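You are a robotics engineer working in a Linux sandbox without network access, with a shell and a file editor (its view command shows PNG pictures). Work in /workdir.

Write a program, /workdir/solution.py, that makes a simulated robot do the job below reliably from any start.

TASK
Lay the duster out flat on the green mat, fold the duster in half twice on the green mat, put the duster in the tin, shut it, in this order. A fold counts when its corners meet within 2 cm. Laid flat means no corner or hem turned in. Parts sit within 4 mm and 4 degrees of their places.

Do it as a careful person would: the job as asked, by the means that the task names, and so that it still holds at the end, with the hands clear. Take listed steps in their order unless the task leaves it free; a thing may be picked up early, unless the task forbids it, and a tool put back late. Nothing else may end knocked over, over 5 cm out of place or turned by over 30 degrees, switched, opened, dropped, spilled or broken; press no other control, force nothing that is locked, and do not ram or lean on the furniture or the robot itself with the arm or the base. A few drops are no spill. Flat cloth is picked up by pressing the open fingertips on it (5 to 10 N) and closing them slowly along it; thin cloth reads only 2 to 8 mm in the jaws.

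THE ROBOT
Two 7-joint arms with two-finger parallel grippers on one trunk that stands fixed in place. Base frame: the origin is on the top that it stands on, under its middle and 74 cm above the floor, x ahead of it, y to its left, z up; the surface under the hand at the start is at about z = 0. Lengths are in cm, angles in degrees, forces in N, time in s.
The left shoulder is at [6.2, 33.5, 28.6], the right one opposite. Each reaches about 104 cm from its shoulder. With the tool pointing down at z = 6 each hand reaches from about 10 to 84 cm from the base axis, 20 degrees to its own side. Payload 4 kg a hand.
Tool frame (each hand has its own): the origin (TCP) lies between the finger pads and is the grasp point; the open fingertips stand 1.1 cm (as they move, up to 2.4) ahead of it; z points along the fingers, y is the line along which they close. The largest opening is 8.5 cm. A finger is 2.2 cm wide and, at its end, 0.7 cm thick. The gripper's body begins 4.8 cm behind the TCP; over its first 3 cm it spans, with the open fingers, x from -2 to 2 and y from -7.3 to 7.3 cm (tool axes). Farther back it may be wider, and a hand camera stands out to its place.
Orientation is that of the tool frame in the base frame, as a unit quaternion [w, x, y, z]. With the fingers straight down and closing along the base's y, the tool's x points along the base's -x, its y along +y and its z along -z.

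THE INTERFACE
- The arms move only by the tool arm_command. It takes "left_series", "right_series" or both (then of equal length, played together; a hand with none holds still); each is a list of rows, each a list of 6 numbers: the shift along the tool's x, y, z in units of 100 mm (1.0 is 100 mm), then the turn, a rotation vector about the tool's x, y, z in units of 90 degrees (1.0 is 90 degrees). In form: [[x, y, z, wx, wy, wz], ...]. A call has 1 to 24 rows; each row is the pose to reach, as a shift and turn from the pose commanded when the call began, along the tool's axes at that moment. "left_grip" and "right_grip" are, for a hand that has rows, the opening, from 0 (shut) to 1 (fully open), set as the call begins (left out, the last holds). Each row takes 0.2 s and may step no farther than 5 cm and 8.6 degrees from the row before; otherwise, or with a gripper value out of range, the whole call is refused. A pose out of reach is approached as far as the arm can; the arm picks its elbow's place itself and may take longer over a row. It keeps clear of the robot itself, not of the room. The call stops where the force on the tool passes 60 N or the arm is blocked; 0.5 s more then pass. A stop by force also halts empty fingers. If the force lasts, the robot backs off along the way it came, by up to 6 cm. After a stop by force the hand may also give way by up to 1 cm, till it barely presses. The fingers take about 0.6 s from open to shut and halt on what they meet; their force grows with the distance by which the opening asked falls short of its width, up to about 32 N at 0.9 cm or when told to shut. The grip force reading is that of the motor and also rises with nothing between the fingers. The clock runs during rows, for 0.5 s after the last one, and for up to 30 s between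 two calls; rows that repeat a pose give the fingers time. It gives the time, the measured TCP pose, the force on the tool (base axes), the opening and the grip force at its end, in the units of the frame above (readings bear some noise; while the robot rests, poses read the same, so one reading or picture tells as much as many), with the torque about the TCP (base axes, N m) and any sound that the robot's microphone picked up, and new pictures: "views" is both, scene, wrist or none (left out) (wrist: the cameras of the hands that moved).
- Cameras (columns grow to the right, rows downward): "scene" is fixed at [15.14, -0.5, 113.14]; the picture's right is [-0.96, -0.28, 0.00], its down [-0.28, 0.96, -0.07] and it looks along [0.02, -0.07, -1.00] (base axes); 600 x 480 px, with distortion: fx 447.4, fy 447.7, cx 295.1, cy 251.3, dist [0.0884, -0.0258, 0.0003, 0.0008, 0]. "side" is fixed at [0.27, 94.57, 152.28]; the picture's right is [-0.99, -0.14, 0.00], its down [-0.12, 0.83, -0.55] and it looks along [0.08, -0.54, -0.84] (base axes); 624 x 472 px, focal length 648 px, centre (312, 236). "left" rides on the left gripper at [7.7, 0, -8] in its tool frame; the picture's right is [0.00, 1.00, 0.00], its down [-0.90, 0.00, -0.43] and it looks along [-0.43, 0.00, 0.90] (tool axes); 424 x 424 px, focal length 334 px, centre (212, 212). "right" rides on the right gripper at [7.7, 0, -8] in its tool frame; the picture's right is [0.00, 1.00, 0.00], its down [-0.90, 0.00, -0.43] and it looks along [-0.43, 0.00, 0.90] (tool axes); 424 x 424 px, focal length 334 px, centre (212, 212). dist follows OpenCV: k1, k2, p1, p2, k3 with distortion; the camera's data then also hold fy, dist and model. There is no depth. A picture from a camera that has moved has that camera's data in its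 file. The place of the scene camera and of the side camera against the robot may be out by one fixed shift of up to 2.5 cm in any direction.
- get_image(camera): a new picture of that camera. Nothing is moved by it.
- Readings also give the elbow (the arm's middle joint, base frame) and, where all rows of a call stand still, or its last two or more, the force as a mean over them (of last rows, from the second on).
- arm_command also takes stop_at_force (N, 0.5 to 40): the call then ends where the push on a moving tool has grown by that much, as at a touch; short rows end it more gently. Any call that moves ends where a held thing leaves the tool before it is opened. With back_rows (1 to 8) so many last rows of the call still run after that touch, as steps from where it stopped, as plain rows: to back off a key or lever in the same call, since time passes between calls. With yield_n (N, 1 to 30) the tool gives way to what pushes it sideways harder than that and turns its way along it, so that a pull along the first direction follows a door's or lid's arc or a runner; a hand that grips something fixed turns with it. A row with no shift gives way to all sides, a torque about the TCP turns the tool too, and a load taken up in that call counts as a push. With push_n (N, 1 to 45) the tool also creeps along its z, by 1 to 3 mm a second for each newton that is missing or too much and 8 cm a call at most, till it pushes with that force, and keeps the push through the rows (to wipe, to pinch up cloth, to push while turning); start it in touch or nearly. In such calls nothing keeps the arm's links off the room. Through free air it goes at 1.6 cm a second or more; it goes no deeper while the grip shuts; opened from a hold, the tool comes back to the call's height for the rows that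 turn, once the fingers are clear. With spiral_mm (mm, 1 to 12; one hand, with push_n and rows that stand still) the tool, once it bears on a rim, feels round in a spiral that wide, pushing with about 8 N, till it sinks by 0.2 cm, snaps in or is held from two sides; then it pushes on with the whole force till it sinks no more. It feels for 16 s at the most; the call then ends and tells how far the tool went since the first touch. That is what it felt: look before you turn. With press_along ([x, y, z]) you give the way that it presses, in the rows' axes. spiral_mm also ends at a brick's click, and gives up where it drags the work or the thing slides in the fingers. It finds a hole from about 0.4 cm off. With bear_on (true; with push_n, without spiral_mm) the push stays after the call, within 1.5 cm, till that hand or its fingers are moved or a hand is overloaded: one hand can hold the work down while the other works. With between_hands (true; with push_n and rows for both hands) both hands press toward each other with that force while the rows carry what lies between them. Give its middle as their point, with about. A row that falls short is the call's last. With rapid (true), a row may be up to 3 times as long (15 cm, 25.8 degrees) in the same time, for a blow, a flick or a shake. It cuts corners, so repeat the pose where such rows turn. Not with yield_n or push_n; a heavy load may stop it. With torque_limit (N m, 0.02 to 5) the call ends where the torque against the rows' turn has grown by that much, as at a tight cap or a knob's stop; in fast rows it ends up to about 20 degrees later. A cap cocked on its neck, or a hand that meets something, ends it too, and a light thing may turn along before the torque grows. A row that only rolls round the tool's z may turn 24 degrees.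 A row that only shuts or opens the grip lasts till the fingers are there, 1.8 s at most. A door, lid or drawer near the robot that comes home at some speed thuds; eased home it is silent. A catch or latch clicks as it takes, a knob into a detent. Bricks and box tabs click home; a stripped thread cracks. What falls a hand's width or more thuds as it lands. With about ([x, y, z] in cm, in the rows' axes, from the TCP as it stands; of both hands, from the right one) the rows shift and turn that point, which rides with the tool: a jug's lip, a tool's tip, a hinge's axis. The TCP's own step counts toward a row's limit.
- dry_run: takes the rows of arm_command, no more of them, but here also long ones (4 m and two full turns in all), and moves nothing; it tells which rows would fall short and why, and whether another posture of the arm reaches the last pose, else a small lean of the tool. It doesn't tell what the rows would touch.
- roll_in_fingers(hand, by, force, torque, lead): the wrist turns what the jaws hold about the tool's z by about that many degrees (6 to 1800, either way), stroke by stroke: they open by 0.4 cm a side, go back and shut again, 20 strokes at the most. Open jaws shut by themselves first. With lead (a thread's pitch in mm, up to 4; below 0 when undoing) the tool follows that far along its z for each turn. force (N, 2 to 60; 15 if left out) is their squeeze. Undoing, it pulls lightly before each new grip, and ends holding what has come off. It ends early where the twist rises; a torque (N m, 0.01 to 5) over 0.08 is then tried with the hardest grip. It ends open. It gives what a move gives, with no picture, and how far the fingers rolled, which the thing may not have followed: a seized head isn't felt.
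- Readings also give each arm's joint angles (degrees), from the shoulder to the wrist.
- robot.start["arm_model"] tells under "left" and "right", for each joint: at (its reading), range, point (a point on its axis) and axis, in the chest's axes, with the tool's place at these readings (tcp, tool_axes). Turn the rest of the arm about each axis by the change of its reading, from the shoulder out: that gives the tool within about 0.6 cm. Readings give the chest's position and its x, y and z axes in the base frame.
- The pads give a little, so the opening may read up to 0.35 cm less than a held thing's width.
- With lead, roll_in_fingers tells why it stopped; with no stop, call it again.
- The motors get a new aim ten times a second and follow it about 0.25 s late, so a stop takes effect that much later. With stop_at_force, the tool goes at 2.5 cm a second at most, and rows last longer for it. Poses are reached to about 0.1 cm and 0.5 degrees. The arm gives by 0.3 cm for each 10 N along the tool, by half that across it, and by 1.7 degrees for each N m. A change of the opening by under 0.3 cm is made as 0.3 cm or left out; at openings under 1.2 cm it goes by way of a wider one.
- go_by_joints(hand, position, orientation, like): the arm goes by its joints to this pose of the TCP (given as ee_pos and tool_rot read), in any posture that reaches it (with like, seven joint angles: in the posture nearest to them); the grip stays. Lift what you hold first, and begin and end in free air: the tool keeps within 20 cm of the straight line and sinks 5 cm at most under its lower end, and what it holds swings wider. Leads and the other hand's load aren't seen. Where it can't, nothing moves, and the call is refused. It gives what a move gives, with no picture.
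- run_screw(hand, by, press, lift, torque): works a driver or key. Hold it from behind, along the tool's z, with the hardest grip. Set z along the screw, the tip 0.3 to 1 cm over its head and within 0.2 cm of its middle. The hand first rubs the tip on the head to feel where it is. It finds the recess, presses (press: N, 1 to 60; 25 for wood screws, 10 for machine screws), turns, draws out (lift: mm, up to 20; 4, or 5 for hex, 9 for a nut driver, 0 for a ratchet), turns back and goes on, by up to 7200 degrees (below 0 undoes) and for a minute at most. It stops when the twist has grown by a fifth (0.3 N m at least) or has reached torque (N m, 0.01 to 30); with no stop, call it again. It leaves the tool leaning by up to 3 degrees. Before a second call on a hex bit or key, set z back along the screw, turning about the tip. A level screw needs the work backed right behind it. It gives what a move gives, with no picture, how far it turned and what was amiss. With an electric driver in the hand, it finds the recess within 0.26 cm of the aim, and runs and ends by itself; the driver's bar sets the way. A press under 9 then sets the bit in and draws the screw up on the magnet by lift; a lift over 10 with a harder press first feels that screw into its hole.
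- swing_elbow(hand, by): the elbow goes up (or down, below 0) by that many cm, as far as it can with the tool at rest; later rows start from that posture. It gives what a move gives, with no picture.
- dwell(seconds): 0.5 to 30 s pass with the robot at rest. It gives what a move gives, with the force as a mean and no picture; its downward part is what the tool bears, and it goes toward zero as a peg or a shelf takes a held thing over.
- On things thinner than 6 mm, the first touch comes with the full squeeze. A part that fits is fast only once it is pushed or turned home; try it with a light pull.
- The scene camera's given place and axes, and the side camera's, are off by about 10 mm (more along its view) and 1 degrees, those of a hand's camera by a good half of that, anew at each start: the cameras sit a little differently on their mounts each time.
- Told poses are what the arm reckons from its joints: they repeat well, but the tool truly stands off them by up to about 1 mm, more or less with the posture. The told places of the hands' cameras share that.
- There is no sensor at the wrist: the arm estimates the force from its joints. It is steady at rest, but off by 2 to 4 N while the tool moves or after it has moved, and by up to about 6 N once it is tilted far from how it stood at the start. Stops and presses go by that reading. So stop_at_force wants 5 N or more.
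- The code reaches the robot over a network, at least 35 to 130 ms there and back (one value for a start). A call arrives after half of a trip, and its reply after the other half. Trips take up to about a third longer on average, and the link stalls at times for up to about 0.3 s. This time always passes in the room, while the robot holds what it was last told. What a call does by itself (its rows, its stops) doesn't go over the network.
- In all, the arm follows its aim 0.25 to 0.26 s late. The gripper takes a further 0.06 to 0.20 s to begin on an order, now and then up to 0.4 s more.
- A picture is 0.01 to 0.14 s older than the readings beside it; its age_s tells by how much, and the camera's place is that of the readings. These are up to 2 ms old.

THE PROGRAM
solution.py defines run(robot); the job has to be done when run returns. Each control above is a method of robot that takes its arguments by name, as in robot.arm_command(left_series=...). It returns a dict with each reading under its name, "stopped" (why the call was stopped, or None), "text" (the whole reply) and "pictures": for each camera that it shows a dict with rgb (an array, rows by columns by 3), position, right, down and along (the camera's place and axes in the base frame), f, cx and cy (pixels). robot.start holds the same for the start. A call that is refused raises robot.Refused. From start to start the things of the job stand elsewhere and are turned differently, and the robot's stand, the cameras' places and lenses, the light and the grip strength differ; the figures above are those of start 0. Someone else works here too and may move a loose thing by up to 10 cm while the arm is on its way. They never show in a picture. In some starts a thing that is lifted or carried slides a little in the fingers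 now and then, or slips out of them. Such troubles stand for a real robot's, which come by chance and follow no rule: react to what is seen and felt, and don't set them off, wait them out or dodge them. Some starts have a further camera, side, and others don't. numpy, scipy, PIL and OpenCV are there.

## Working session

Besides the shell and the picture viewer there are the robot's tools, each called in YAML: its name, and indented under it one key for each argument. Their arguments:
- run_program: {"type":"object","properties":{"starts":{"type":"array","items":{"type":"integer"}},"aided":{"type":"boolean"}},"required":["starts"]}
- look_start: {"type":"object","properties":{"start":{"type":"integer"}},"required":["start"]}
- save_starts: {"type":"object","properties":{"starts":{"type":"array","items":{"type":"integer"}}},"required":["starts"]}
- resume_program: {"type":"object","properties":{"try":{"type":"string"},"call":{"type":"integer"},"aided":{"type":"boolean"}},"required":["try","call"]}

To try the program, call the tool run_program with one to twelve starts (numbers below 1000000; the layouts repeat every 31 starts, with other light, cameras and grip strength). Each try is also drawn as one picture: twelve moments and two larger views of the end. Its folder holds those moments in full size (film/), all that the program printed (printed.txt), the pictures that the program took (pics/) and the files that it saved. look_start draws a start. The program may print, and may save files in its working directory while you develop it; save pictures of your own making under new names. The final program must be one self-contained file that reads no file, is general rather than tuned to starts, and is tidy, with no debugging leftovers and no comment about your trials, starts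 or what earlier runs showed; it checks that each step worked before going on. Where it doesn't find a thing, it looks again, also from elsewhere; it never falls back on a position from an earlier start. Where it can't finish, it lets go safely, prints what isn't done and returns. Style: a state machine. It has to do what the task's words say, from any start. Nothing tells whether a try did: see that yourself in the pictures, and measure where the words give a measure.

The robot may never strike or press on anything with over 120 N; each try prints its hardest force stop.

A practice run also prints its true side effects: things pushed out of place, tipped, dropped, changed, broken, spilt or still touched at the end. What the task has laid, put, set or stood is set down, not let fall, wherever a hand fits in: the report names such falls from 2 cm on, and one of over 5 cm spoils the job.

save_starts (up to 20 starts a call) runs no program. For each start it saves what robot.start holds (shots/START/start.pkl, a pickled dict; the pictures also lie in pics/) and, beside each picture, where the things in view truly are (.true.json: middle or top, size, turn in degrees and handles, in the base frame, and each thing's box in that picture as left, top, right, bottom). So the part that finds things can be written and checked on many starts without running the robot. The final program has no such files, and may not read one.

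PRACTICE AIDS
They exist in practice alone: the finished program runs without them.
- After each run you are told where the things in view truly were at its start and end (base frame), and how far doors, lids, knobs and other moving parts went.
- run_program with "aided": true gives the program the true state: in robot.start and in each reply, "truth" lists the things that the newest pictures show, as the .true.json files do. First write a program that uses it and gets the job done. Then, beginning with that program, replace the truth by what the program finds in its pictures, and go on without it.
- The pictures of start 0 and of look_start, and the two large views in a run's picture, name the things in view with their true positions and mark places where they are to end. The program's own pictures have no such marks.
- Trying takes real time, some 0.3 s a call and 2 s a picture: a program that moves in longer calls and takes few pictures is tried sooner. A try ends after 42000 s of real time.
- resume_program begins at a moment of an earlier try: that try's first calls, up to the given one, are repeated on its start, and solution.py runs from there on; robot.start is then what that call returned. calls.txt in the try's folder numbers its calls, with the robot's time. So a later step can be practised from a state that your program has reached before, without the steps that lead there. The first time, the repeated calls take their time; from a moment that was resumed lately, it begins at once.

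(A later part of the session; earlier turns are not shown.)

View /workdir/m.png

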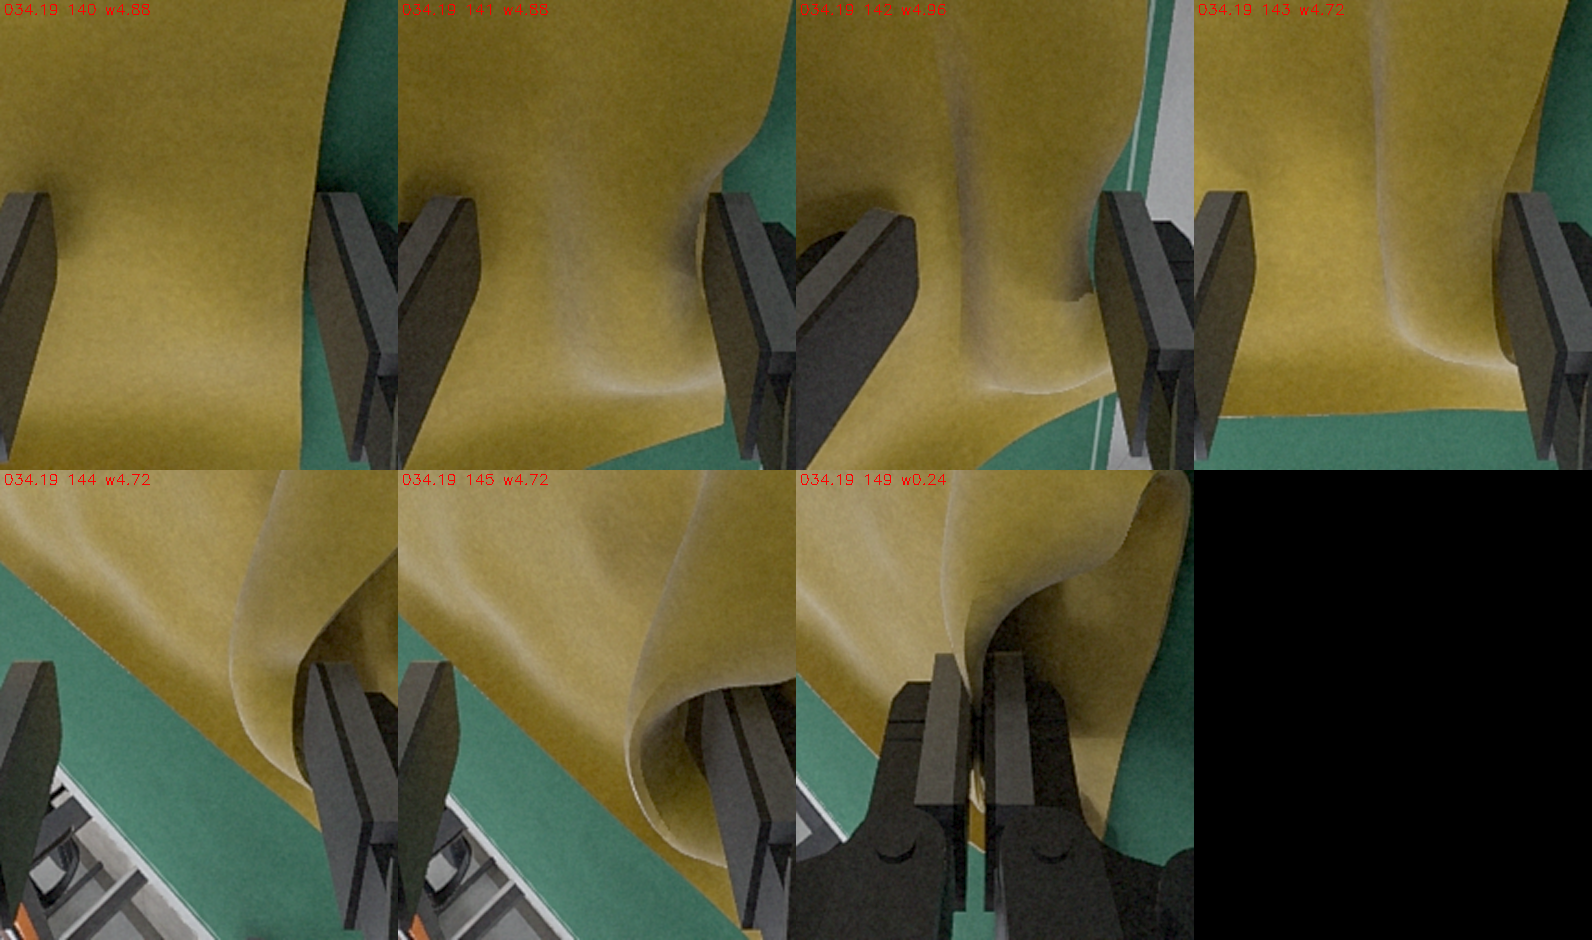

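```bash
cd /workdir && wc -l dev/*.py && cat dev/core.py dev/arms.py
```

```text
   223 dev/arms.py
   121 dev/cloth.py
   229 dev/core.py
    51 dev/eyes.py
    91 dev/fake.py
   151 dev/flat.py
    45 dev/fold.py
    60 dev/fold2.py
    40 dev/fold3.py
    47 dev/fold4.py
     1 dev/full.py
   146 dev/hands.py
    62 dev/lay1.py
    12 dev/lid1.py
   166 dev/main.py
    50 dev/sc1.py
    86 dev/sc2.py
   116 dev/scene.py
   191 dev/sight.py
    28 dev/spy.py
   130 dev/tin.py
    68 dev/x3.py
  2114 total
from collections import namedtuple
from itertools import product

import cv2
import numpy as np
from scipy.ndimage import gaussian_filter1d, maximum_filter1d
from scipy.optimize import least_squares, minimize
from scipy.spatial.transform import Rotation as Rot

# ---------------------------------------------------------------- geometry

HANDS = ("left", "right")
OTHER = {"left": "right", "right": "left"}
SHOULDER = {"left": np.array([6.0, 33.0, 28.6]), "right": np.array([6.0, -33.0, 28.6])}
UPPER_ARM, FOREARM, WRIST_TO_TCP = 42.1, 31.5, 31.0
TCP_TO_TIP = 2.3
FULL_OPENING, FINGER = 8.5, 0.7
SAFE_GAP = 2.5
UP = np.array([0, 0, 1.0, 0, 0, 0])

# Balls that enclose the hand: x, y, z in the tool frame, and radius.
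HAND_BALLS = np.array([
    [0, 1.8, 0.6, 1.3], [0, -1.8, 0.6, 1.3], [0, 2.4, -2.2, 1.7], [0, -2.4, -2.2, 1.7],
    [0, 4.6, -6.3, 2.5], [0, -4.6, -6.3, 2.5], [0, 0, -6.3, 2.8], [0, 0, -11, 4.4], [-4.2, 0, -10.5, 2.6],
    [7.9, 0, -9.3, 2.2], [4.8, 2.6, -15, 2.7], [4.8, -2.6, -15, 2.7],
    [0, 0, -17.5, 4.3], [0, 0, -24, 4.3], [0, 0, -31, 5.5]])

# The robot's fixed parts as rods: one end, other end, radius.
FIXED_RODS = [((6, 33, 0), (6, 33, 16), 4.8), ((6, -33, 0), (6, -33, 16), 4.8),
              ((6, 33, 16), (6, 33, 29), 6.2), ((6, -33, 16), (6, -33, 29), 6.2),
              ((0, 0, -1), (0, 0, 0), 5.6), ((0, 0, 0), (0, 0, 9), 3.2), ((6.6, -2.2, 12), (6.6, 2.2, 12), 1.5),
              ((6.6, 2.2, 12), (-10, 2.2, 12), 1.5), ((6.6, -2.2, 12), (-10, -2.2, 12), 1.5),
              ((0, 0, 12), (-16, 0, 74), 2.8)]


def unit(deg):
    return np.array([np.cos(np.radians(deg)), np.sin(np.radians(deg))])


def heading(v):
    return np.degrees(np.arctan2(v[1], v[0]))


def nearest(angle, to, period=360):
    return to + (angle - to + period / 2) % period - period / 2


def dist(a, b):
    return float(np.linalg.norm(np.asarray(a, float) - b))


def pose(xy, z, yaw, lean=0.0, toward=0.0):
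    """Fingertip place, heading of the hand's camera side, and lean of the hand's body."""
    return np.r_[xy[0], xy[1], z, yaw, lean * unit(toward)]


def turned(p, xy, turn):
    """Pose p, taken level to another place and turned about the upright."""
    return pose(xy, p[2], p[3] + turn, np.hypot(*p[4:]), heading(p[4:]) + turn)


def lean_matrix(p):
    return Rot.from_rotvec(np.c_[-p[:, 5], p[:, 4], np.zeros(len(p))], degrees=True).as_matrix()


def frames(poses):
    """TCP places and tool rotations of poses."""
    p = np.atleast_2d(poses)
    turn = Rot.from_euler("z", p[:, 3:4], degrees=True).as_matrix() * [1, -1, -1]
    rot = lean_matrix(p) @ turn
    return p[:, :3] - TCP_TO_TIP * rot[:, :, 2], rot


def posture(hand, poses):
    """Elbow-up joint angles (degrees, signs of the left arm), elbows and wrists of poses."""
    tcp, rot = frames(poses)
    wrist = tcp - WRIST_TO_TCP * rot[:, :, 2]
    v = wrist - SHOULDER[hand]
    span = np.linalg.norm(v, axis=1)
    swing = np.arctan2(v[:, 1], v[:, 0])
    bend = np.arccos(np.clip((span**2 - UPPER_ARM**2 - FOREARM**2) / (2 * UPPER_ARM * FOREARM), -1, 1))
    lift = np.arccos(v[:, 2] / span) - np.arctan2(FOREARM * np.sin(bend), UPPER_ARM + FOREARM * np.cos(bend))
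    upper = Rot.from_euler("ZY", np.c_[swing, lift]).as_matrix()[:, :, 2]
    m = Rot.from_euler("ZY", np.c_[swing, lift + bend]).as_matrix().transpose(0, 2, 1) @ (rot * [-1, -1, 1])
    angles = np.c_[-swing, lift, 0 * lift, bend, np.arctan2(m[:, 1, 2], m[:, 0, 2]),
                   np.arccos(np.clip(m[:, 2, 2], -1, 1)), np.arctan2(m[:, 2, 1], -m[:, 2, 0])]
    angles = np.degrees(angles)
    angles[:, 6] = nearest(angles[:, 6], -angles[:, 0] - np.atleast_2d(poses)[:, 3])
    return angles, SHOULDER[hand] + UPPER_ARM * upper, wrist


def foresee(hand, angles, poses):
    """Joint angles and elbows along poses, each reached with the least motion of the joints, as the arm does it."""
    signs = [-1, 1, 1, 1, 1, 1, 1]
    q, course = np.radians(angles) * signs, []
    for wrist, goal in zip(posture(hand, poses)[2], frames(poses)[1] * [-1, -1, 1]):
        for _ in range(2):
            rot, axes = np.eye(3), []
            for k, angle in enumerate(q):
                axes.append(rot[:, 2 - k % 2])
                rot = Rot.from_rotvec(angle * axes[-1]).as_matrix() @ rot
            elbow, fore = SHOULDER[hand] + UPPER_ARM * axes[2], FOREARM * axes[4]
            levers = [elbow + fore - SHOULDER[hand]] * 3 + [fore] + [0 * fore] * 3
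            error = np.r_[wrist - elbow - fore, Rot.from_matrix(goal @ rot.T).as_rotvec()]
            q = q + np.linalg.pinv(np.c_[np.cross(axes, levers), axes].T) @ error
        course.append(np.r_[np.degrees(q) * signs, elbow])
    return np.hsplit(np.array(course), [7])


def unwound(hand, poses):
    """Poses with their yaw counted so that the last joint is within half a turn of its middle."""
    p = np.array(poses, float)
    p[..., 3] += 360 * np.round(posture(hand, p)[0][:, 6] / 360).reshape(p.shape[:-1])
    return p


def roll_excess(hand, xy, yaw):
    """By how much an upright hand's yaw has to change for its last joint to stay well within range."""
    roll = posture(hand, pose(xy, 10, yaw))[0][0, 6]
    return roll - np.clip(roll, -155, 155)


def joint_margin(hand, poses):
    """Degrees left to the nearest joint limit or awkward posture."""
    q = posture(hand, poses)[0]
    return np.min([141 - q[:, 3], q[:, 3] - 15, q[:, 5] - 8, 114 - q[:, 5],
                   170 - abs(q[:, 6]), 110 - abs(q[:, 4])], axis=0)


def arm_balls(hand, poses, elbow=None):
    """Centres (pose, ball, xyz) and radii of balls round the hand, forearm and upper arm."""
    tcp, rot = frames(poses)
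    _, guess, wrist = posture(hand, poses)
    elbow = guess if elbow is None else np.atleast_2d(elbow)
    parts = [tcp[:, None] + np.einsum("nij,bj->nbi", rot, HAND_BALLS[:, :3]),
             np.stack([wrist + (elbow - wrist) * t for t in (0.25, 0.5, 0.75, 1)], 1),
             np.stack([elbow + (SHOULDER[hand] - elbow) * t for t in (0.2, 0.4, 0.6)], 1)]
    return np.concatenate(parts, 1), np.r_[HAND_BALLS[:, 3], 4.5, 4.5, 5.5, 6.5, 6.0, 5.5, 5.5]


def rod_distance(points, a, b):
    a, ab = np.asarray(a, float), np.subtract(b, a)
    t = np.clip((points - a) @ ab / (ab @ ab), 0, 1)
    return np.linalg.norm(points - a - t[..., None] * ab, axis=-1)


def ball_gap(first, second):
    (a, ra), (b, rb) = first, second
    gaps = np.linalg.norm(a[:, :, None] - b[:, None], axis=-1) - ra[:, None] - rb
    return gaps.min(axis=(1, 2))


class Rect:
    """A rectangle that lies level, with the height of its top."""

    def __init__(self, centre, yaw, size, top=0.0):
        self.centre, self.yaw, self.top = np.array(centre[:2], float), float(yaw), top
        self.size = np.broadcast_to(np.asarray(size, float), 2)

    def axes(self):
        return np.array([unit(self.yaw), unit(self.yaw + 90)])

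    def at(self, u, v):
        return self.centre + np.array([u, v]) @ self.axes()

    def facing(self, yaw):
        """The same rectangle, with its first axis the one nearest to yaw."""
        quarters = round((nearest(self.yaw, yaw, 90) - self.yaw) / 90)
        return Rect(self.centre, self.yaw + 90 * quarters, np.roll(self.size, quarters), self.top)

    def corners(self):
        return np.array([self.at(*(self.size / 2 * s)) for s in ((1, 1), (-1, 1), (-1, -1), (1, -1))])

    def rim(self, count=3):
        """Points round the outline, so many to a side."""
        corners = self.corners()
        return np.vstack([np.linspace(a, b, count, endpoint=False) for a, b in zip(corners, np.roll(corners, -1, 0))])

    def outside(self, xy):
        """Signed distance of points from the outline, below zero inside."""
        d = abs((np.asarray(xy)[..., :2] - self.centre) @ self.axes().T) - self.size / 2
        return np.linalg.norm(np.maximum(d, 0), axis=-1) + np.minimum(d.max(axis=-1), 0)

    def gap(self, points):
        return np.hypot(np.maximum(self.outside(points), 0), np.maximum(points[..., 2] - self.top, 0))


def clearance(hand, poses, boxes=()):
    """Smallest gap of the arm to the table, the robot's fixed parts, its own upper arm and boxes."""
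    centres, radii = arm_balls(hand, poses)
    n = len(HAND_BALLS)
    gaps = [(centres[:, 2:, 2] - radii[2:]).min(1) + 1.0,
            ball_gap((centres[:, :n - 1], radii[:n - 1]), (centres[:, -3:], radii[-3:]))]
    gaps += [(rod_distance(centres[:, :-2], a, b) - r - radii[:-2]).min(1) for a, b, r in FIXED_RODS]
    gaps += [(box.gap(centres) - radii).min(1) for box in boxes]
    return np.min(gaps, axis=0)


def room_for(hand, poses, boxes, other=None):
    """Gap (cm) of poses to everything, the other arm's balls included; limits count as gaps."""
    gaps = [clearance(hand, poses, boxes), 1 + joint_margin(hand, poses) / 3,
            (56 - np.linalg.norm(np.atleast_2d(poses)[:, 4:], axis=1)) / 4]
    if other is not None:
        gaps.append(ball_gap(arm_balls(hand, poses), other))
    return np.min(gaps, axis=0)


SWERVES = np.array([(0, 0, 0, yaw, x, y) for yaw in range(-40, 41, 20) for x in range(-40, 41, 8)
                    for y in range(-40, 41, 8) if np.hypot(x, y) <= 42], float)
SWERVE_COST = ((SWERVES / [1, 1, 1, 40, 24, 24])**2).sum(1)
SWERVE_STEP = (SWERVES[:, None, 3:] - SWERVES[:, 3:]) / [20, 8, 8]
SWERVE_STEP = np.where(abs(SWERVE_STEP).max(-1) > 1, np.inf, 0.4 * (SWERVE_STEP**2).sum(-1))


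def swerve(hand, poses, boxes, other, fixed_end):
    """Leans and turns the hand along a fingertip path as little as keeps the arm clear."""
    cost, came_from = np.where(SWERVE_COST == 0, 0, np.inf), []
    for i in range(1, len(poses)):
        beside = other and (other[0][[min(i, len(other[0]) - 1)]], other[1])
        room = room_for(hand, poses[i] + SWERVES, boxes, beside)
        total = cost[:, None] + SWERVE_STEP
        came_from.append(total.argmin(0))
        cost = total.min(0) + SWERVE_COST + 3 * np.maximum(SAFE_GAP - room, 0)**2
    chosen = [SWERVE_COST.argmin() if fixed_end else cost.argmin()]
    for back in came_from[::-1]:
        chosen.append(back[chosen[-1]])
    offsets = SWERVES[chosen[::-1]]
    offsets[1:-1] = (offsets[:-2] + 2 * offsets[1:-1] + offsets[2:]) / 4
    return poses + offsets


# ---------------------------------------------------------------- arms

MIRROR = {"left": np.ones(7), "right": np.array([-1, 1, -1, 1, -1, 1, -1])}
JOINT_LIMITS = np.array([175, 126, 175, 145, 175, 117, 175])
ELBOW_ROOM = 14.0
SWING_HEIGHT = 16.0


class Trouble(Exception):
    """A step did not go as planned."""


class Arms:
    """Moves both hands through poses given in the base frame."""

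    def __init__(self, robot):
        self.robot, self.reading = robot, robot.start
        self.boxes, self.shut = [], dict.fromkeys(HANDS, False)

    def tcp(self, hand):
        w, x, y, z = self.reading[hand + "_tool_rot"]
        return np.array(self.reading[hand + "_ee_pos"], float), Rot.from_quat([x, y, z, w]).as_matrix()

    def width(self, hand):
        return self.reading[hand + "_grip_width"]

    def holds(self, hand):
        """Whether the fingers are shut on something."""
        return self.shut[hand] and self.width(hand) > 0.015

    def force(self, hand):
        return np.array(self.reading[hand + "_wrist_force"], float)

    def where(self, hand):
        """The hand's pose, with its yaw counted the way the last joint has turned."""
        place, rot = self.tcp(hand)
        p = pose(place + TCP_TO_TIP * rot[:, 2], place[2] + TCP_TO_TIP * rot[2, 2], 0,
                 np.degrees(np.arccos(np.clip(-rot[2, 2], -1, 1))), heading(-rot[:, 2]))
        p[3] = heading((lean_matrix(p[None])[0].T @ rot)[:, 0])
        q = posture(hand, p)[0][0]
        turned = self.reading[hand + "_joint angles"][6] * MIRROR[hand][6]
        p[3] += 360 * np.round((q[6] - turned) / 360)
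        return p

    def balls(self, hand):
        return arm_balls(hand, self.where(hand), self.reading[hand + "_elbow"])

    def trace(self, routes, step=3.5, turn=7.5):
        """Evenly spaced poses from where the hands are through their waypoints."""
        ways = {h: [self.where(h)] + list(np.atleast_2d(r)) for h, r in routes.items()}
        legs = max(map(len, ways.values()))
        ways = np.array([w + w[-1:] * (legs - len(w)) for w in ways.values()])
        rows = []
        for a, b in zip(ways.swapaxes(0, 1)[:-1], ways.swapaxes(0, 1)[1:]):
            lean = np.linalg.norm(np.vstack([a, b])[:, 4:], axis=1).max()
            spin = np.linalg.norm((b - a)[:, 3:], axis=1).max() * (1 + lean / 220)
            shift = np.linalg.norm((b - a)[:, :3], axis=1).max() + TCP_TO_TIP * np.radians(spin) / 2
            n = int(np.ceil(max(shift / step, spin / turn, 1)))
            rows += [a + (b - a) * k / n for k in range(1, n + 1)]
        return dict(zip(routes, np.array(rows).swapaxes(0, 1)))

    def series(self, hand, poses):
        place, rot = self.tcp(hand)
        places, rots = frames(poses)
        turns = Rot.from_matrix(rot.T @ rots).as_rotvec(degrees=True)
        return np.c_[(places - place) @ rot / 10, turns / 90].tolist()

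    def play(self, rows, grip=None, views="none", **options):
        """Runs rows of poses, in as many calls as they need; False if a call was stopped."""
        count = len(next(iter(rows.values())))
        self.shut.update({h: opening == 0 for h, opening in (grip or {}).items()})
        for part in np.array_split(np.arange(count), -(-count // 24)):
            call = {h + "_series": self.series(h, r[part]) for h, r in rows.items()}
            call.update({h + "_grip": opening / FULL_OPENING for h, opening in (grip or {}).items()})
            self.reading = self.robot.arm_command(views=views if part[-1] == count - 1 else "none", **call, **options)
            stopped = self.reading["stopped"] or ""
            self.shut.update({h: False for h in rows if "thing left the tool" in stopped and h + " hand" in stopped})
            if stopped or "out of reach" in self.reading["text"]:
                return False
        return True

    def move(self, routes, step=3.5, turn=7.5, **options):
        return self.play(self.trace(routes, step, turn), **options)

    def hold(self, hands, rows, **options):
        return self.play({h: np.tile(self.where(h), (rows, 1)) for h in hands}, **options)

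    def margin(self, rows):
        """Smallest gap (cm) along rows of poses; near joint limits count as small gaps."""
        balls = {h: arm_balls(h, rows[h]) if h in rows else self.balls(h) for h in HANDS}
        gaps = [ball_gap(balls["left"], balls["right"])]
        for hand, poses in rows.items():
            gaps += [clearance(hand, poses, self.boxes), 1 + joint_margin(hand, poses) / 3]
        return np.min(gaps, axis=0)

    def steer(self, routes, fixed_end=True, step=2.5):
        """Poses along the routes, with the hands leaned and turned where they lack room."""
        plain = {h: np.vstack([self.where(h), r]) for h, r in self.trace(routes, step, 7.5).items()}
        rows = dict(plain)
        for mind_other in (False, True):
            for hand in rows:
                other = arm_balls(OTHER[hand], rows[OTHER[hand]]) if OTHER[hand] in rows else self.balls(OTHER[hand])
                if OTHER[hand] in rows and not mind_other:
                    other = None
                if room_for(hand, rows[hand], self.boxes, other)[2:].min(initial=np.inf) < SAFE_GAP - 0.7:
                    rows[hand] = swerve(hand, plain[hand], self.boxes, other, fixed_end)
        return {h: r[1:] for h, r in rows.items()}

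    def set_posture(self, hand, p):
        """Takes the arm to pose p with its elbow straight up."""
        place, rot = frames(p)
        angles = posture(hand, p)[0][0] * MIRROR[hand]
        x, y, z, w = Rot.from_matrix(rot[0]).as_quat()
        self.reading = self.robot.go_by_joints(hand=hand, position=place[0].tolist(),
                                               orientation=[float(w), float(x), float(y), float(z)],
                                               like=angles.tolist())

    def touch(self, hand, p, force=5):
        """Lowers a hand toward pose p till it meets something; False if it meets nothing."""
        return not self.move({hand: p}, step=0.5, stop_at_force=force)

    def press(self, hand, poses, push, **options):
        """Runs rows of poses with the hand pushing straight down."""
        return self.play({hand: np.array(poses)}, push_n=float(np.clip(push, 2, 40)),
                         press_along=(-self.tcp(hand)[1][2]).tolist(), **options)

    def bear_on(self, hand, p, opening, push):
        """Sets the fingertips on what lies at pose p; gives the force reading that stands for no push."""
        self.move({hand: [p + 4 * UP, p + UP]}, step=2.5, grip={hand: opening})
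        zero = np.clip(self.force(hand)[2], -1, 4)
        self.touch(hand, p - 1.6 * UP)
        self.press(hand, [self.where(hand)] * 2, zero + push)
        return zero

    def tilt_onto_mat(self, hand, across, push):
        """Tilts a hand whose one finger bears on layers till the other, beside them, just stands on the mat."""
        def tilt():
            return -self.where(hand)[4:] @ across

        def tilt_to(angle):
            rows = self.trace({hand: self.where(hand) + pose((0, 0), 0, 0, tilt() - angle, heading(across))}, turn=4)[hand]
            self.press(hand, [*rows, rows[-1], rows[-1]], push)

        half = self.width(hand) / 2
        layers = self.where(hand)[2] + half * np.radians(tilt())
        tilt_to(np.degrees(0.55 / half))
        layers -= self.where(hand)[2] - (half + FINGER) * np.radians(tilt())
        tilt_to(np.degrees(np.clip(layers, 0.15, 1.0) / (2 * half + FINGER - 0.4)))
        return layers

    def pinch(self, hand, p, opening, push, inward=None):
        """Presses the open fingertips down at pose p and closes them along what they stand on.

        If inward is given, the finger on that side pins all layers and the other pushes their edges up to it.
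        """
        zero, across, widths = self.bear_on(hand, p, opening, push), np.zeros(2), [1.4]
        if inward is not None:
            across = unit(p[3] + 90) * np.sign(unit(p[3] + 90) @ unit(inward))
            self.tilt_onto_mat(hand, across, zero + push)
        if inward is not None or opening > 5:
            widths = np.linspace(opening, 1.4, round(opening + 0.6))[1:]
        for width, force in [(width, push) for width in widths] + [(0.5, 4)]:
            shift = across * (self.width(hand) - max(width, 0.8)) / 2
            self.press(hand, [self.where(hand) + pose(shift, 0, 0)] * 3, zero + force, grip={hand: width})
        self.press(hand, [self.where(hand) + pose(0.15 * unit(p[3]), 0, 0)] * 3, zero + 3, grip={hand: 0})
        self.hold([hand], 1)
        self.move({hand: self.where(hand) + 0.6 * UP})
        return self.holds(hand)

    def glide(self, routes, fixed_end=True, step=3.5, **options):
        """Moves along routes with the hands leaned as they need; a way without room is refused."""
        rows = self.trace(self.steer(routes, fixed_end, step), 4.4, 7.9)
        if self.margin(rows)[2:].min(initial=np.inf) < -1.0:
            raise Trouble("there is no room for the arms")
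        return self.play(rows, **options)

    def strain(self, hand, poses):
        """Whether the elbow would come near a wall along poses, and whether it would stray from being straight up."""
        angles, elbows = foresee(hand, self.reading[hand + "_joint angles"] * MIRROR[hand], poses)
        _, lift, roll, *_ = angles[-1]
        return (min(box.gap(elbows).min() for box in self.boxes) < ELBOW_ROOM,
                abs(roll) > np.clip(25 + 1.5 * lift, 25, 70) or (abs(angles) > JOINT_LIMITS - 2).any())

    def swing(self, hand, goal, **options):
        """Takes an empty hand to a pose by the arm's joints, which sets the elbow straight again."""
        start = self.where(hand)
        if start[2] < SWING_HEIGHT - 1:
            self.glide({hand: start + UP * (SWING_HEIGHT - start[2])}, fixed_end=False)
        try:
            self.set_posture(hand, goal + UP * max(SWING_HEIGHT - goal[2], 0))
        except self.robot.Refused:
            return False
        return self.glide({hand: goal}, **options)

    def way(self, hand, goal, height=11.0):
        """Rows from a hand to a pose, over what stands on the table and round the robot."""
        start = self.where(hand)
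        near = dist(start[:2], goal[:2]) < 7
        rise, drop = (p + UP * max(0 if near else height - p[2], 0) for p in (start, goal))
        middle, best = (rise + drop) / 2, None
        for x, y, z in ((0, 0, 0), (10, 0, 6), (20, 0, 8), (10, -12, 6), (10, 12, 6), (0, 0, 16)):
            route = [rise, middle + [x, y, z, 0, 0, 0], drop, goal]
            route = [b for a, b in zip([start] + route, route) if dist(a, b) > 0.01] or [goal]
            rows = self.trace(self.steer({hand: route}, step=4.0), 4.4, 7.9)
            gaps = self.margin(rows)
            merit = gaps[1:].min(initial=SAFE_GAP) - min(gaps[0], gaps[-1], SAFE_GAP)
            if best is None or merit > best[0]:
                best = merit, rows if gaps[1:].min(initial=SAFE_GAP) > -1.0 else None
            if merit > -1.2:
                break
        return best[1]

    def travel(self, hand, goal, **options):
        """Takes an empty hand to a pose."""
        rows = self.way(hand, goal)
        if rows and not any(self.strain(hand, rows[hand])) and self.play(rows, **options):
            return
        if not self.swing(hand, goal, **options):
            rows = self.way(hand, goal)
            if not rows or self.strain(hand, rows[hand])[0] or not self.play(rows, **options):
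                raise Trouble(f"the {hand} hand does not get through")
```

```bash
cd /workdir && cat dev/hands.py dev/fold.py
```

```text
# ---------------------------------------------------------------- taking hold of cloth

# How far in from the edge the fingers stand, their opening and push, by how much the ridge that they gather is
# turned from the inward direction, how far along that ridge they are set off, and the width that they read with
# all layers between them. Two fingers on the cloth gather its top layer alone; a finger beside it gathers all.
Pinch = namedtuple("Pinch", "depth opening push askew aside layers", defaults=[0, 0.0, 0.0])
ON_TOP = Pinch(3.0, 3.6, 7.5)
AT_HEM = Pinch(2.0, 3.6, 7.5)
AT_CORNER = Pinch(1.7, 4.0, 7.0, 45, 1.7)
AT_STRIP = Pinch(1.4, 4.4, 9.0, 90, 0.0, 0.4)
AT_PACKET = Pinch(2.2, 6.2, 10.0, 90, 0.0, 0.9)
PRESSING = Pinch(4.0, 0.6, 5.0)
LEANS = np.array([pose((0, 0), 0, 0, lean, toward) for lean in (12, 26) for toward in range(0, 360, 45)] + [0 * UP])


class Hands:
    """The ways in which a hand takes, carries and lets go of cloth."""

    def __init__(self, arms, eyes, scene):
        self.arms, self.eyes, self.scene = arms, eyes, scene
        self.wary = True

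    def options(self, hand, tip, pinch, later=()):
        """Poses with both fingertips level for a pinch at a tip, the best first, and their costs.

        later holds the (place, turn) pairs that the hand is to go on to.
        """
        axis = tip.inward + pinch.askew
        spot = tip.place + pinch.depth * unit(tip.inward) + pinch.aside * unit(axis)
        twists = (0, -10, 10) if pinch.aside or pinch.layers else (0, -12, 12, -24, 24)
        side, twist, lean = np.array(list(product((0, 180), twists, range(-22, 33, 6)))).T
        heights = 0.3 + self.scene.support(spot) + 1.1 * np.sin(np.radians(abs(lean)))
        poses = unwound(hand, [pose(spot, z, axis + s + t, l, axis + t) for z, s, t, l in zip(heights, side, twist, lean)])
        room = np.minimum(room_for(hand, poses, self.arms.boxes), room_for(hand, poses + 9 * UP, self.arms.boxes) + 1)
        cost = (twist / 24)**2 + (lean / 14)**2 + (pinch.aside > 0) * (np.minimum(lean, 0) / 6)**2
        cost = cost + 2 * np.maximum(1.5 - room, 0)**2
        for (xy, turn), yaw in product(later, np.unique(poses[:, 3])):
            ends = pose(xy, 2.5, yaw + turn) + LEANS
            cramped = max(2 - room_for(hand, ends, self.arms.boxes).max(), 0)
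            cost[poses[:, 3] == yaw] += (roll_excess(hand, xy, yaw + turn) / 8)**2 + cramped**2 / 2
        return poses[cost.argsort()], np.sort(cost)

    def nearer_hand(self, tip, pinch, later, rather):
        """The hand that can best work alone at a tip, its pose there and the cost of that."""
        best = {hand: [column[0] for column in self.options(hand, tip, pinch, later)] for hand in HANDS}
        hand = min(HANDS, key=lambda h: best[h][1] + 2 * (h != rather))
        return hand, *best[hand]

    def hover(self, hand, p, opening):
        """Takes the hand over pose p, with its camera nearly above the fingertips' place, and looks."""
        over = np.array([p + pose(-back * unit(p[3]), 11, 0) for back in (5, 2.5, 0)])
        room = room_for(hand, over, self.arms.boxes, self.arms.balls(OTHER[hand]))
        self.arms.travel(hand, over[np.minimum(room, 1.5).argmax()], grip={hand: opening})
        return Outline([self.eyes.snap(hand, close=True)], p[:2], 9)

    def compare(self, close, outline):
        """Gives a step up if the duster has been moved since it was planned, but not twice running."""
        self.wary = not (self.wary and close.differs(outline))
        if not self.wary:
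            raise Trouble("the duster is not where it was")

    def take(self, hand, p, tip, pinch, outline):
        """Looks again at a tip of the outline and pinches the cloth there."""
        for attempt in range(3):
            close = self.hover(hand, p, pinch.opening)
            again = close.tip_near(tip.place, 2.5) if tip.quality > 0 else None
            if again is not None:
                p = p + pose(again.place - tip.place, 0, 0)
                tip = again
            elif attempt == 0 and not self.arms.holds(OTHER[hand]):
                self.compare(close, outline)
            deeper = p + pose(0.3 * attempt * unit(tip.inward), 0, 0)
            held = self.arms.pinch(hand, deeper, pinch.opening, pinch.push + attempt, tip.inward if pinch.layers else None)
            if held and (self.arms.width(hand) > pinch.layers or attempt == 2):
                return
            self.arms.hold([hand], 2, grip={hand: pinch.opening})
            self.arms.move({hand: [p + UP, p + pose(-2 * unit(tip.inward), 1, 0), p + 6 * UP]}, step=1.5)
        raise Trouble("the duster does not come into the fingers")

    def carry(self, routes, step=2.5, **options):
        """Moves hands that hold the duster, and makes sure that they still do."""
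        arrived = self.arms.glide(routes, fixed_end=False, step=step, **options)
        if not all(self.arms.holds(hand) for hand in routes):
            raise Trouble("the duster slipped out of the fingers")
        if not arrived:
            raise Trouble("the hands were stopped on their way")

    def lift(self, *hands):
        self.arms.glide({hand: self.arms.where(hand) + 10 * UP for hand in hands}, fixed_end=False)


class Pair:
    """Both hands holding the duster, on a line that runs from the right hand to the left."""

    def __init__(self, hands, tips, pinches, later):
        """Plans the grips; later holds, by hand, the (place, turn) pairs that it is to go on to."""
        self.hands, self.arms, self.tips, self.pinches = hands, hands.arms, tips, pinches
        self.along = nearest(heading(tips["left"].place - tips["right"].place), 45)
        (lefts, left_cost), (rights, right_cost) = (hands.options(h, tips[h], pinches[h], later[h]) for h in HANDS)
        i, k, apart = np.indices((10, 10, 3)).reshape(3, -1) * [[1], [1], [12]]
        leaning = rights[k] + np.outer(apart, pose((0, 0), 0, 0, 1, self.along + 180))
        gaps = [ball_gap(arm_balls("left", lefts[i] + z * UP), arm_balls("right", leaning)) for z in (0, 9)]
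        cramped = np.maximum(1.5 - np.min(gaps + [room_for("right", leaning, self.arms.boxes) + 1], axis=0), 0)
        cost = left_cost[i] + right_cost[k] + 2 * cramped**2 + (apart / 16)**2
        best = cost.argmin()
        self.cost, self.apart, self.poses = cost[best], apart[best], {"left": lefts[i[best]], "right": rights[k[best]]}

    def take(self, outline):
        arms = self.arms
        self.hands.scene.park("left")
        self.hands.take("right", self.poses["right"], self.tips["right"], self.pinches["right"], outline)
        self.hands.carry({"right": arms.where("right") + pose((0, 0), 0.4, 0, self.apart, self.along + 180)})
        self.hands.take("left", self.poses["left"], self.tips["left"], self.pinches["left"], outline)
        left, right = (arms.where(hand) for hand in HANDS)
        self.middle, self.span = (left + right)[:2] / 2, dist(left[:2], right[:2])
        self.along = nearest(heading((left - right)[:2]), self.along)
        self.yaws = {"left": left[3] - self.along, "right": right[3] - self.along}
        self.apart = np.clip(1.5 * (20 - self.span), 0, 16)

    def routes(self, stops):
        """Poses for stops of (middle, height, heading of the line, lean to its left)."""
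        return {hand: [pose(middle + side * self.span / 2 * unit(along), z, along + self.yaws[hand], lean, along + 90)
                       + pose((0, 0), 0, 0, side * self.apart, along) for middle, z, along, lean in stops]
                for hand, side in (("left", 1), ("right", -1))}

    def go(self, stops, **options):
        self.hands.carry(self.routes(stops), **options)
        self.middle, _, self.along, _ = stops[-1]

    def stretch(self, most):
        """Draws the hands apart till the cloth between them is taut."""
        goal = self.arms.where("left") + pose((most - self.span) * unit(self.along), 0, 0)
        self.arms.move({"left": goal}, step=0.35, stop_at_force=5)
        self.span = dist(*(self.arms.where(hand)[:2] for hand in HANDS))
        self.apart = np.clip(1.5 * (20 - self.span), 0, 16)

    def release(self, ahead=0.0):
        """Opens the fingers a little, strokes the freed edge down to the line's left and lifts the hands."""
        self.arms.hold(HANDS, 3, grip=dict.fromkeys(HANDS, 2.3))
        if ahead:
            way = unit(self.along + 90)
            self.arms.glide({hand: [self.arms.where(hand) * (1 - UP) + pose(d * way, z, 0) for d, z in ((1.5, 1.0), (ahead, 0.7))]
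                             for hand in HANDS}, fixed_end=False, step=1.2)
        self.hands.lift(*HANDS)


# ---------------------------------------------------------------- folding

# Distance before the end, height and lean of the hands while they lay the hanging halves down.
DRAPE_PATH = ((19, 15, 15), (18, 12.3, 15), (14, 11, 15), (7, 5.5, 20), (0, 1.0, 25))
# Where the hands end that, against the mat's middle.
DRAPE_END = np.array([14.3, -1.9])
# Share of the way, height and lean of the hand that takes one end of the strip over to the other.
FLIP_PATH = ((0.08, 3.5, -7), (0.3, 8, -3), (0.52, 10.3, 3), (0.78, 8.3, 17), (0.94, 4.8, 31), (1, 2.3, 35))
# Distance, height and lean of the open hand that then strokes the end down.
FLIP_STROKE = ((1.5, 1.6, 21), (3, 1.2, 7), (6, 1.1, 0))
FLIP_FLOP = 4.8


def fold_sheet(hands, outline, tips):
    """Lifts the duster along its middle line, turns it by a quarter and lays the hanging halves down together."""
    mat = hands.scene.mat
    corners = np.array([tip.place for tip in tips])
    near, *_, far = sorted((corners + np.roll(corners, 1, 0)) / 2, key=lambda middle: middle @ unit(mat.yaw))
    along = heading(far - near)
    near, far = (outline.rim_toward((near + far) / 2, along + turn) for turn in (180, 0))
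    later = {hand: [(mat.at(*DRAPE_END + [0, side * SIDE / 2]), mat.yaw + 90 - along)] for hand, side in zip(HANDS, (1, -1))}
    pair = Pair(hands, {"right": Tip(near, along, 0), "left": Tip(far, along + 180, 0)}, dict.fromkeys(HANDS, AT_HEM), later)
    pair.take(outline)
    pair.go([(pair.middle, 15, pair.along, 0), (mat.at(*DRAPE_END - [9, 0]), 15, mat.yaw + 50, -5)])
    pair.go([(mat.at(*DRAPE_END - [before, 0]), z, mat.yaw + 90, -lean) for before, z, lean in DRAPE_PATH], step=2.0)
    pair.release()
    hands.scene.duster = mat.at(*DRAPE_END - [5, 0])


def fold_strip(hands, outline, strip):
    """Takes the left end of the once folded duster over onto its right end."""
    arms, way = hands.arms, nearest(strip.yaw, 0, 180) - 90
    tip = Tip(outline.rim_toward(strip.centre, way + 180), way, 0)
    end = outline.rim_toward(strip.centre, way) - FLIP_FLOP * unit(way)
    hand, p, _ = hands.nearer_hand(tip, AT_STRIP, [(end, 0)], "left")
    hands.scene.park(OTHER[hand])
    hands.take(hand, p, tip, AT_STRIP, outline)
    p = arms.where(hand)
    hands.carry({hand: [pose(p[:2] + share * (end - p[:2]), z, p[3], lean, way) for share, z, lean in FLIP_PATH]}, step=1.5)
    arms.hold([hand], 3, grip={hand: 2.6})
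    arms.glide({hand: [pose(end + d * unit(way), z, p[3], lean, way) for d, z, lean in FLIP_STROKE]}, fixed_end=False, step=1.2)
    hands.lift(hand)
    hands.scene.duster = strip.centre + SIDE / 4 * unit(way)
```

```bash
cd /workdir && cat dev/main.py dev/flat.py
```

```text
# ---------------------------------------------------------------- the job

MOST_STEPS = 48
FOLDED = SIDE / 2 + 0.2
LEFT_TO_DO = {"find_things": 0, "make_room": 0, "spread": 0, "fold_once": 1, "fold_twice": 1, "check_folds": 1,
              "put_back": 2, "stow": 2, "check_tin": 2, "shut": 3}
STEPS = ("laying the duster flat on the mat", "folding it twice", "putting it in the tin", "shutting the tin")


class Job:
    """The state machine. Each state looks whether the step before it has worked, acts, and names the next."""

    def __init__(self, robot):
        self.robot, self.arms = robot, Arms(robot)
        self.eyes = Eyes(robot, self.arms)
        self.scene = Scene(self.arms, self.eyes)
        self.hands = Hands(self.arms, self.eyes, self.scene)
        self.spreader = Spreader(self.hands)
        self.tin_moves = self.drags = self.lays = self.tugs = self.idle = self.troubles = 0
        self.least_flaw = np.inf
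        self.flat = self.tin_home = None

    def run(self):
        state = "find_things"
        for _ in range(MOST_STEPS):
            try:
                if state != "find_things" and self.scene.tin is None:
                    self.scene.find_boxes()
                state, self.troubles = getattr(self, state)(), 0
            except (Trouble, self.robot.Refused) as trouble:
                print(f"{state}: {trouble}")
                self.troubles += 1
                self.let_go()
                state = "spread" if state == "fold_once" else state
            if state == "done":
                return
        print("Not done:", ", ".join(STEPS[LEFT_TO_DO[state]:]))

    def let_go(self):
        """Sets down whatever the hands still hold and takes them clear."""
        arms = self.arms
        try:
            for hand in HANDS:
                if not arms.holds(hand):
                    arms.hold([hand], 1, grip={hand: max(arms.width(hand), 2.5)})
                    if arms.where(hand)[2] < 8:
                        self.hands.lift(hand)
            holding = [hand for hand in HANDS if arms.holds(hand)]
            if len(holding) == 1 and arms.where(holding[0])[2] > 8 and arms.width(holding[0]) < 2:
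                self.scene.park(OTHER[holding[0]])
                self.spreader.trail(holding[0], self.scene.mat.yaw - 105, hanging=True)
            elif holding:
                arms.move({hand: arms.where(hand) * (1 - UP) + 1.5 * UP for hand in holding}, step=0.5, stop_at_force=5)
                arms.hold(holding, 2, grip={hand: arms.width(hand) + 2.2 for hand in holding})
                self.hands.lift(*holding)
        except (Trouble, self.robot.Refused):
            arms.hold(HANDS, 2, grip=dict.fromkeys(HANDS, 4.0))
        self.scene.mind(*(box for box in (self.scene.tin, self.scene.lid) if box))

    def start_over(self):
        self.least_flaw, self.tugs, self.lays = np.inf, 0, self.lays + 2
        return "make_room"

    def shift_tin(self, zones, worth):
        """Moves the tin out of some zones, as near its own place as they allow; False if it may stay."""
        scene = self.scene
        scene.measure(scene.tin)
        self.tin_home = self.tin_home or Rect(scene.tin.centre, scene.tin.yaw, TIN_SIDE)
        goal, gain = free_place(scene.tin, self.tin_home, scene.lid, zones)
        self.tin_moves = self.tin_moves + 1 if gain > worth and self.tin_moves < 3 else 0
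        if self.tin_moves:
            move_tin(self.arms, scene, goal)
        return self.tin_moves > 0

    def find_things(self):
        self.arms.set_posture("right", PARK["right"])
        self.scene.find_mat()
        self.scene.find_boxes()
        return "make_room"

    def make_room(self):
        mat = self.scene.mat
        zones = [Rect(mat.at(5, -2), mat.yaw, mat.size + [10, 12]), Rect(mat.at(0, -30), mat.yaw, (28, 24))]
        return "make_room" if self.shift_tin(zones, 12) else "spread"

    def spread(self):
        spreader, mat, outline = self.spreader, self.scene.mat, self.scene.find_duster()
        sheet = outline.fit((SIDE, SIDE))
        tips = outline.corner_tips(sheet)
        share, (slack, bulge) = outline.share(sheet), outline.flaws(tips)
        flaw = max(slack, 1.4 * bulge, 40 * (0.985 - share))
        self.idle = self.idle + 1 if flaw > self.least_flaw - 0.15 else 0
        self.least_flaw, self.tugs = min(flaw, self.least_flaw), self.tugs + 1
        placed = spare(sheet, mat) > -0.4 - 0.15 * self.tugs
        allowed = 3.2 if self.idle >= 2 else min(0.9 + 0.3 * (self.lays + self.tugs) + 0.6 * (not placed), 3.2)
        if flaw < allowed and placed:
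            self.flat = outline, tips
            return "fold_once"
        if flaw < allowed and self.tugs < 12:
            self.least_flaw = np.inf
            spreader.place(outline, sheet, tips)
        elif flaw < 7.5 and bulge < 2.9 and self.idle < 2 and self.tugs < 10:
            spreader.smooth(outline, sheet, tips, self.idle)
        else:
            self.least_flaw, self.tugs = np.inf, 0
            heaped = outline.centre[1] < mat.centre[1] - 22 or self.scene.tin.outside(outline.centre) < 0
            pair = None if heaped else spreader.plan_lay(outline, self.lays > 0 and share < 0.62, self.troubles)
            if pair:
                self.lays += 1
                spreader.lay(outline, pair)
            else:
                self.drags += 1
                spreader.drag(outline, self.drags - 1)
        return "spread"

    def fold_once(self):
        self.tugs = 0
        fold_sheet(self.hands, *self.flat)
        return "fold_twice"

    def folded_shape(self, outline, length):
        """The rectangle that the duster fills when folded to a length, or None where its corners do not meet."""
        shape = outline.fit((FOLDED, length))
        short, over = outline.misfit(shape)
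        return shape if short < 2.2 and over < 1.5 else None

    def fold_twice(self):
        outline = self.scene.find_duster()
        strip = self.folded_shape(outline, SIDE)
        if strip is None or self.scene.mat.outside(strip.corners()).max() > 1.5:
            return self.start_over()
        fold_strip(self.hands, outline, strip)
        return "check_folds"

    def check_folds(self):
        return "put_back" if self.folded_shape(self.scene.find_duster(), FOLDED) else self.start_over()

    def put_back(self):
        return "put_back" if self.shift_tin([Rect(self.scene.duster, self.scene.mat.yaw, FOLDED + 3)], 3) else "stow"

    def stow(self):
        outline = self.scene.find_duster()
        packet = self.folded_shape(outline, FOLDED)
        if packet is None:
            return self.start_over()
        stow_packet(self.hands, outline, packet.facing(self.scene.mat.yaw - 90))
        return "check_tin"

    def check_tin(self):
        sight = self.scene.measure(self.scene.tin)
        return "shut" if lies_in_tin(sight, self.scene.tin) else self.start_over()

    def shut(self):
        scene = self.scene
        scene.measure(scene.lid)
        if put_lid_on(self.arms, scene):
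            scene.measure(scene.lid)
            if dist(scene.lid.centre, scene.tin.centre) < 1.0:
                return "done"
        return "check_tin"


def run(robot):
    Job(robot).run()


# ---------------------------------------------------------------- laying flat

POSTS = (((6, 33), 4.7), ((0, 0), 5.4), ((6, -33), 4.7))
# The edge that the fingers hold ends so far ahead of them.
FLOP = 4.5
# Distance before the end and height of the hands on their way down; the lower hem first skims the table.
LAY_PATH = ((32, 30), (31, 24.8), (26, 23.2), (21, 20), (15, 15), (8, 9), (2.5, 4.2), (0, 2.0))
# Places against the mat's middle, each with the height at which hanging cloth passes it.
DRAG_PATH = (((6, -22), 38), ((9, -10), 25), ((15, 1), 13), ((16.7, 15), 4.5))


def spare(sheet, mat):
    """How far (cm) a sheet lies inside the mat and off the robot's feet."""
    feet = [sheet.outside(np.array(centre)) - radius for centre, radius in POSTS]
    return min(0.5 - mat.outside(sheet.corners()).max(), *feet)


def resting_place(sheet, mat):
    """The place on the mat that has room for a sheet and takes the least turning."""
    def cost(v):
        room = min(spare(Rect(v[:2], v[2], sheet.size), mat), 1.5)
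        return ((v[2] - sheet.yaw) / 40)**2 + dist(v[:2], sheet.centre) / 200 - room

    starts = [np.r_[mat.centre, sheet.yaw + turn] for turn in (-30, 0, 30)]
    fits = [minimize(cost, v, method="Nelder-Mead", options={"initial_simplex": v + np.eye(4, 3) * 3, "xatol": 0.05})
            for v in starts]
    v = min(fits, key=lambda fit: fit.fun).x
    return Rect(v[:2], v[2], sheet.size)


class Spreader:
    """Opens the duster and places it on the mat."""

    def __init__(self, hands):
        self.hands, self.arms, self.scene = hands, hands.arms, hands.scene

    def trail(self, hand, inward, hanging):
        """Draws the cloth that one hand holds over the mat, so that it trails behind and opens."""
        start = self.arms.where(hand)
        route, place, facing = [start + UP * max((38 if hanging else 4) - start[2], 0)], start[:2], inward
        for spot, z in DRAG_PATH[0 if hanging else 1:]:
            spot = self.scene.mat.at(*spot)
            facing = nearest(heading(place - spot) if len(route) > hanging else self.scene.mat.yaw - 105, facing)
            yaw = start[3] + facing - inward
            route.append(pose(spot, z if hanging else 4.5, yaw + roll_excess(hand, spot, yaw)))
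            place = spot
        self.hands.carry({hand: route + [route[-1] + pose(3.5 * unit(facing), -3.3, 0)]})
        self.arms.hold([hand], 2, grip={hand: 3.0})
        self.hands.lift(hand)

    def drag(self, outline, attempt):
        """Takes the duster by one point and trails it: flat where it lies before the mat, else hanging."""
        mat, tin = self.scene.mat, self.scene.tin
        way = unit(mat.yaw + 75)
        tips = outline.tips + [outline.farthest(heading(way) + turn) for turn in (0, -90, 180, 90)]
        hanging = attempt > 1 or (outline.centre - mat.centre) @ way > -15 or tin.outside(outline.rim).min() < 0.5
        if tin.outside(outline.centre) < 0:
            tips = [Tip(tin.centre - ON_TOP.depth * unit(tin.yaw), tin.yaw, 0)]
            self.scene.mind(self.scene.lid)
        plans = []
        for tip in tips:
            later = [(mat.at(*DRAG_PATH[-1][0]), nearest(mat.yaw - 97 - tip.inward, 0))]
            hand, p, cost = self.hands.nearer_hand(tip, ON_TOP, later, "left")
            plans.append((cost - 3 * tip.quality - (0 if hanging else tip.place @ way), hand, p, tip))
        plans.sort(key=lambda plan: plan[0])
        _, hand, p, tip = plans[attempt % 2 if hanging and len(plans) > 1 else 0]
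        self.scene.park(OTHER[hand])
        self.hands.take(hand, p, tip, ON_TOP, outline)
        self.trail(hand, tip.inward, hanging)
        self.scene.mind(tin, self.scene.lid)
        self.scene.duster = mat.at(11, -2)

    def plan_lay(self, outline, gentle, skip):
        """A pair of tips to lift the duster by: the best but for skip, or None if there is none."""
        tips = outline.tips + [outline.farthest(direction) for direction in range(0, 360, 45)]
        lines = []
        for right, left in product(tips, repeat=2):
            line = left.place - right.place
            along, length = nearest(heading(line), 45), np.linalg.norm(line)
            if 12 < length < SIDE + 2 and -55 < along < 130:
                side = np.sign(cross(line, outline.centre - right.place))
                askew = nearest(np.array([right.inward - side * 45, left.inward - side * 135]), along) - along
                merit = (right.quality + 0.1) * (left.quality + 0.1) * np.exp(-askew @ askew / 60**2)
                lines.append((merit * min(length / SIDE, 1)**2 * (1 if side > 0 else 0.3), along, {"left": left, "right": right}))
        plans = []
        for merit, along, tips in sorted(lines, key=lambda line: -line[0])[:8]:
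            pinches, later, sheet = {}, {}, self.laying_place()
            for hand, side in zip(HANDS, (1, -1)):
                off = nearest(along + 90 + side * 90 - tips[hand].inward, 0)
                square = tips[hand].quality > 0.3 and 15 < abs(off) < 85 and not gentle
                pinches[hand] = AT_CORNER._replace(askew=45 * np.sign(off)) if square else ON_TOP._replace(askew=off)
                later[hand] = [(sheet.at(side * (12.8 - pinches[hand].aside), SIDE / 2), sheet.yaw - along + off - pinches[hand].askew)]
            pair = Pair(self.hands, tips, pinches, later)
            if pair.cost < 14:
                plans.append((merit * np.exp(-pair.cost / 8), pair))
        return sorted(plans, key=lambda plan: -plan[0])[skip % len(plans)][1] if plans else None

    def laying_place(self):
        """Where both hands have room to lay the duster down: over the mat's far edge."""
        return Rect(self.scene.mat.at(8, -3.5), self.scene.mat.yaw + 14, SIDE)

    def lay(self, outline, pair):
        """Lifts the duster by two tips till it hangs, stretches it and trails it down."""
        sheet, along = self.laying_place(), pair.along
        pair.take(outline)
        taut = SIDE - 0.8 - sum(pinch.aside for pinch in pair.pinches.values())
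        pair.span = min(pair.span, taut - 4)
        pair.go([(pair.middle, 5, pair.along, 0)])
        for hand in HANDS:
            pair.yaws[hand] += nearest(along - pair.tips[hand].inward - pair.pinches[hand].askew, 0, 180) + pair.along - along
        stops = [(sheet.at(0, SIDE / 2 - FLOP - before), z, sheet.yaw, 0) for before, z in LAY_PATH]
        pair.go([(pair.middle, 20, pair.along, 0), (sheet.at(2, -12), 34, sheet.yaw, 0)])
        pair.stretch(taut)
        pair.go(stops[:1])
        pair.go(stops[1:], step=1.8)
        pair.release(5.0)
        self.scene.duster = sheet.centre

    def tug(self, outline, tip, shift, turn=0.0, curl=0.0):
        """Slides a tip along under the pressing fingertips, then strokes outward over what curls up there."""
        arms, end = self.arms, tip.place + shift + PRESSING.depth * unit(tip.inward + turn)
        hand, p, _ = self.hands.nearer_hand(tip, PRESSING, [(end, turn)], "right")
        self.scene.park(OTHER[hand])
        self.hands.compare(self.hands.hover(hand, p, PRESSING.opening), outline)
        push = arms.bear_on(hand, p, PRESSING.opening, PRESSING.push) + PRESSING.push
        rows = arms.steer({hand: turned(arms.where(hand), end, turn)}, fixed_end=False)
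        arms.press(hand, arms.trace(rows, 1.5, 6)[hand], push)
        if curl:
            raised = arms.where(hand) + 0.75 * UP
            stroke = arms.trace({hand: [raised, raised - pose((PRESSING.depth + curl) * unit(tip.inward), 0, 0)]}, 0.9)
            arms.play({hand: stroke[hand][:1 + np.cumprod(arms.margin(stroke)[1:] > 0.8).sum()]})
        self.hands.lift(hand)
        self.scene.duster = outline.centre + shift / 2

    def smooth(self, outline, sheet, tips, skip):
        """Draws the duster out where it falls shortest, at a corner or at the middle of a side."""
        tips = tips + [Tip(outline.rim_toward(outline.centre, way), way + 180, 0) for way in sheet.yaw + np.arange(0, 360, 90)]
        short = np.repeat([DIAGONAL, SIDE], 4) / 2 - [dist(tip.place, outline.centre) for tip in tips]
        across = short + short[[2, 3, 0, 1, 6, 7, 4, 5]]
        costs = [self.hands.nearer_hand(tip, PRESSING, (), "right")[2] / 4 + 0.3 * unit(tip.inward)[1] for tip in tips]
        k = np.argsort(costs - across - short / 2)[skip % len(tips)]
        self.tug(outline, tips[k], -across[k] * unit(tips[k].inward), curl=np.clip(across[k], 0.5, 3))

    def place(self, outline, sheet, tips):
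        """Slides the flat duster wholly onto the mat, by the corner that has the longest way out."""
        goal = resting_place(sheet, self.scene.mat)
        shifts = goal.corners() - [tip.place for tip in tips]
        k = np.argmin([shift @ unit(tip.inward) - np.linalg.norm(shift) / 2 for shift, tip in zip(shifts, tips)])
        self.tug(outline, tips[k], shifts[k], goal.yaw - sheet.yaw)
```

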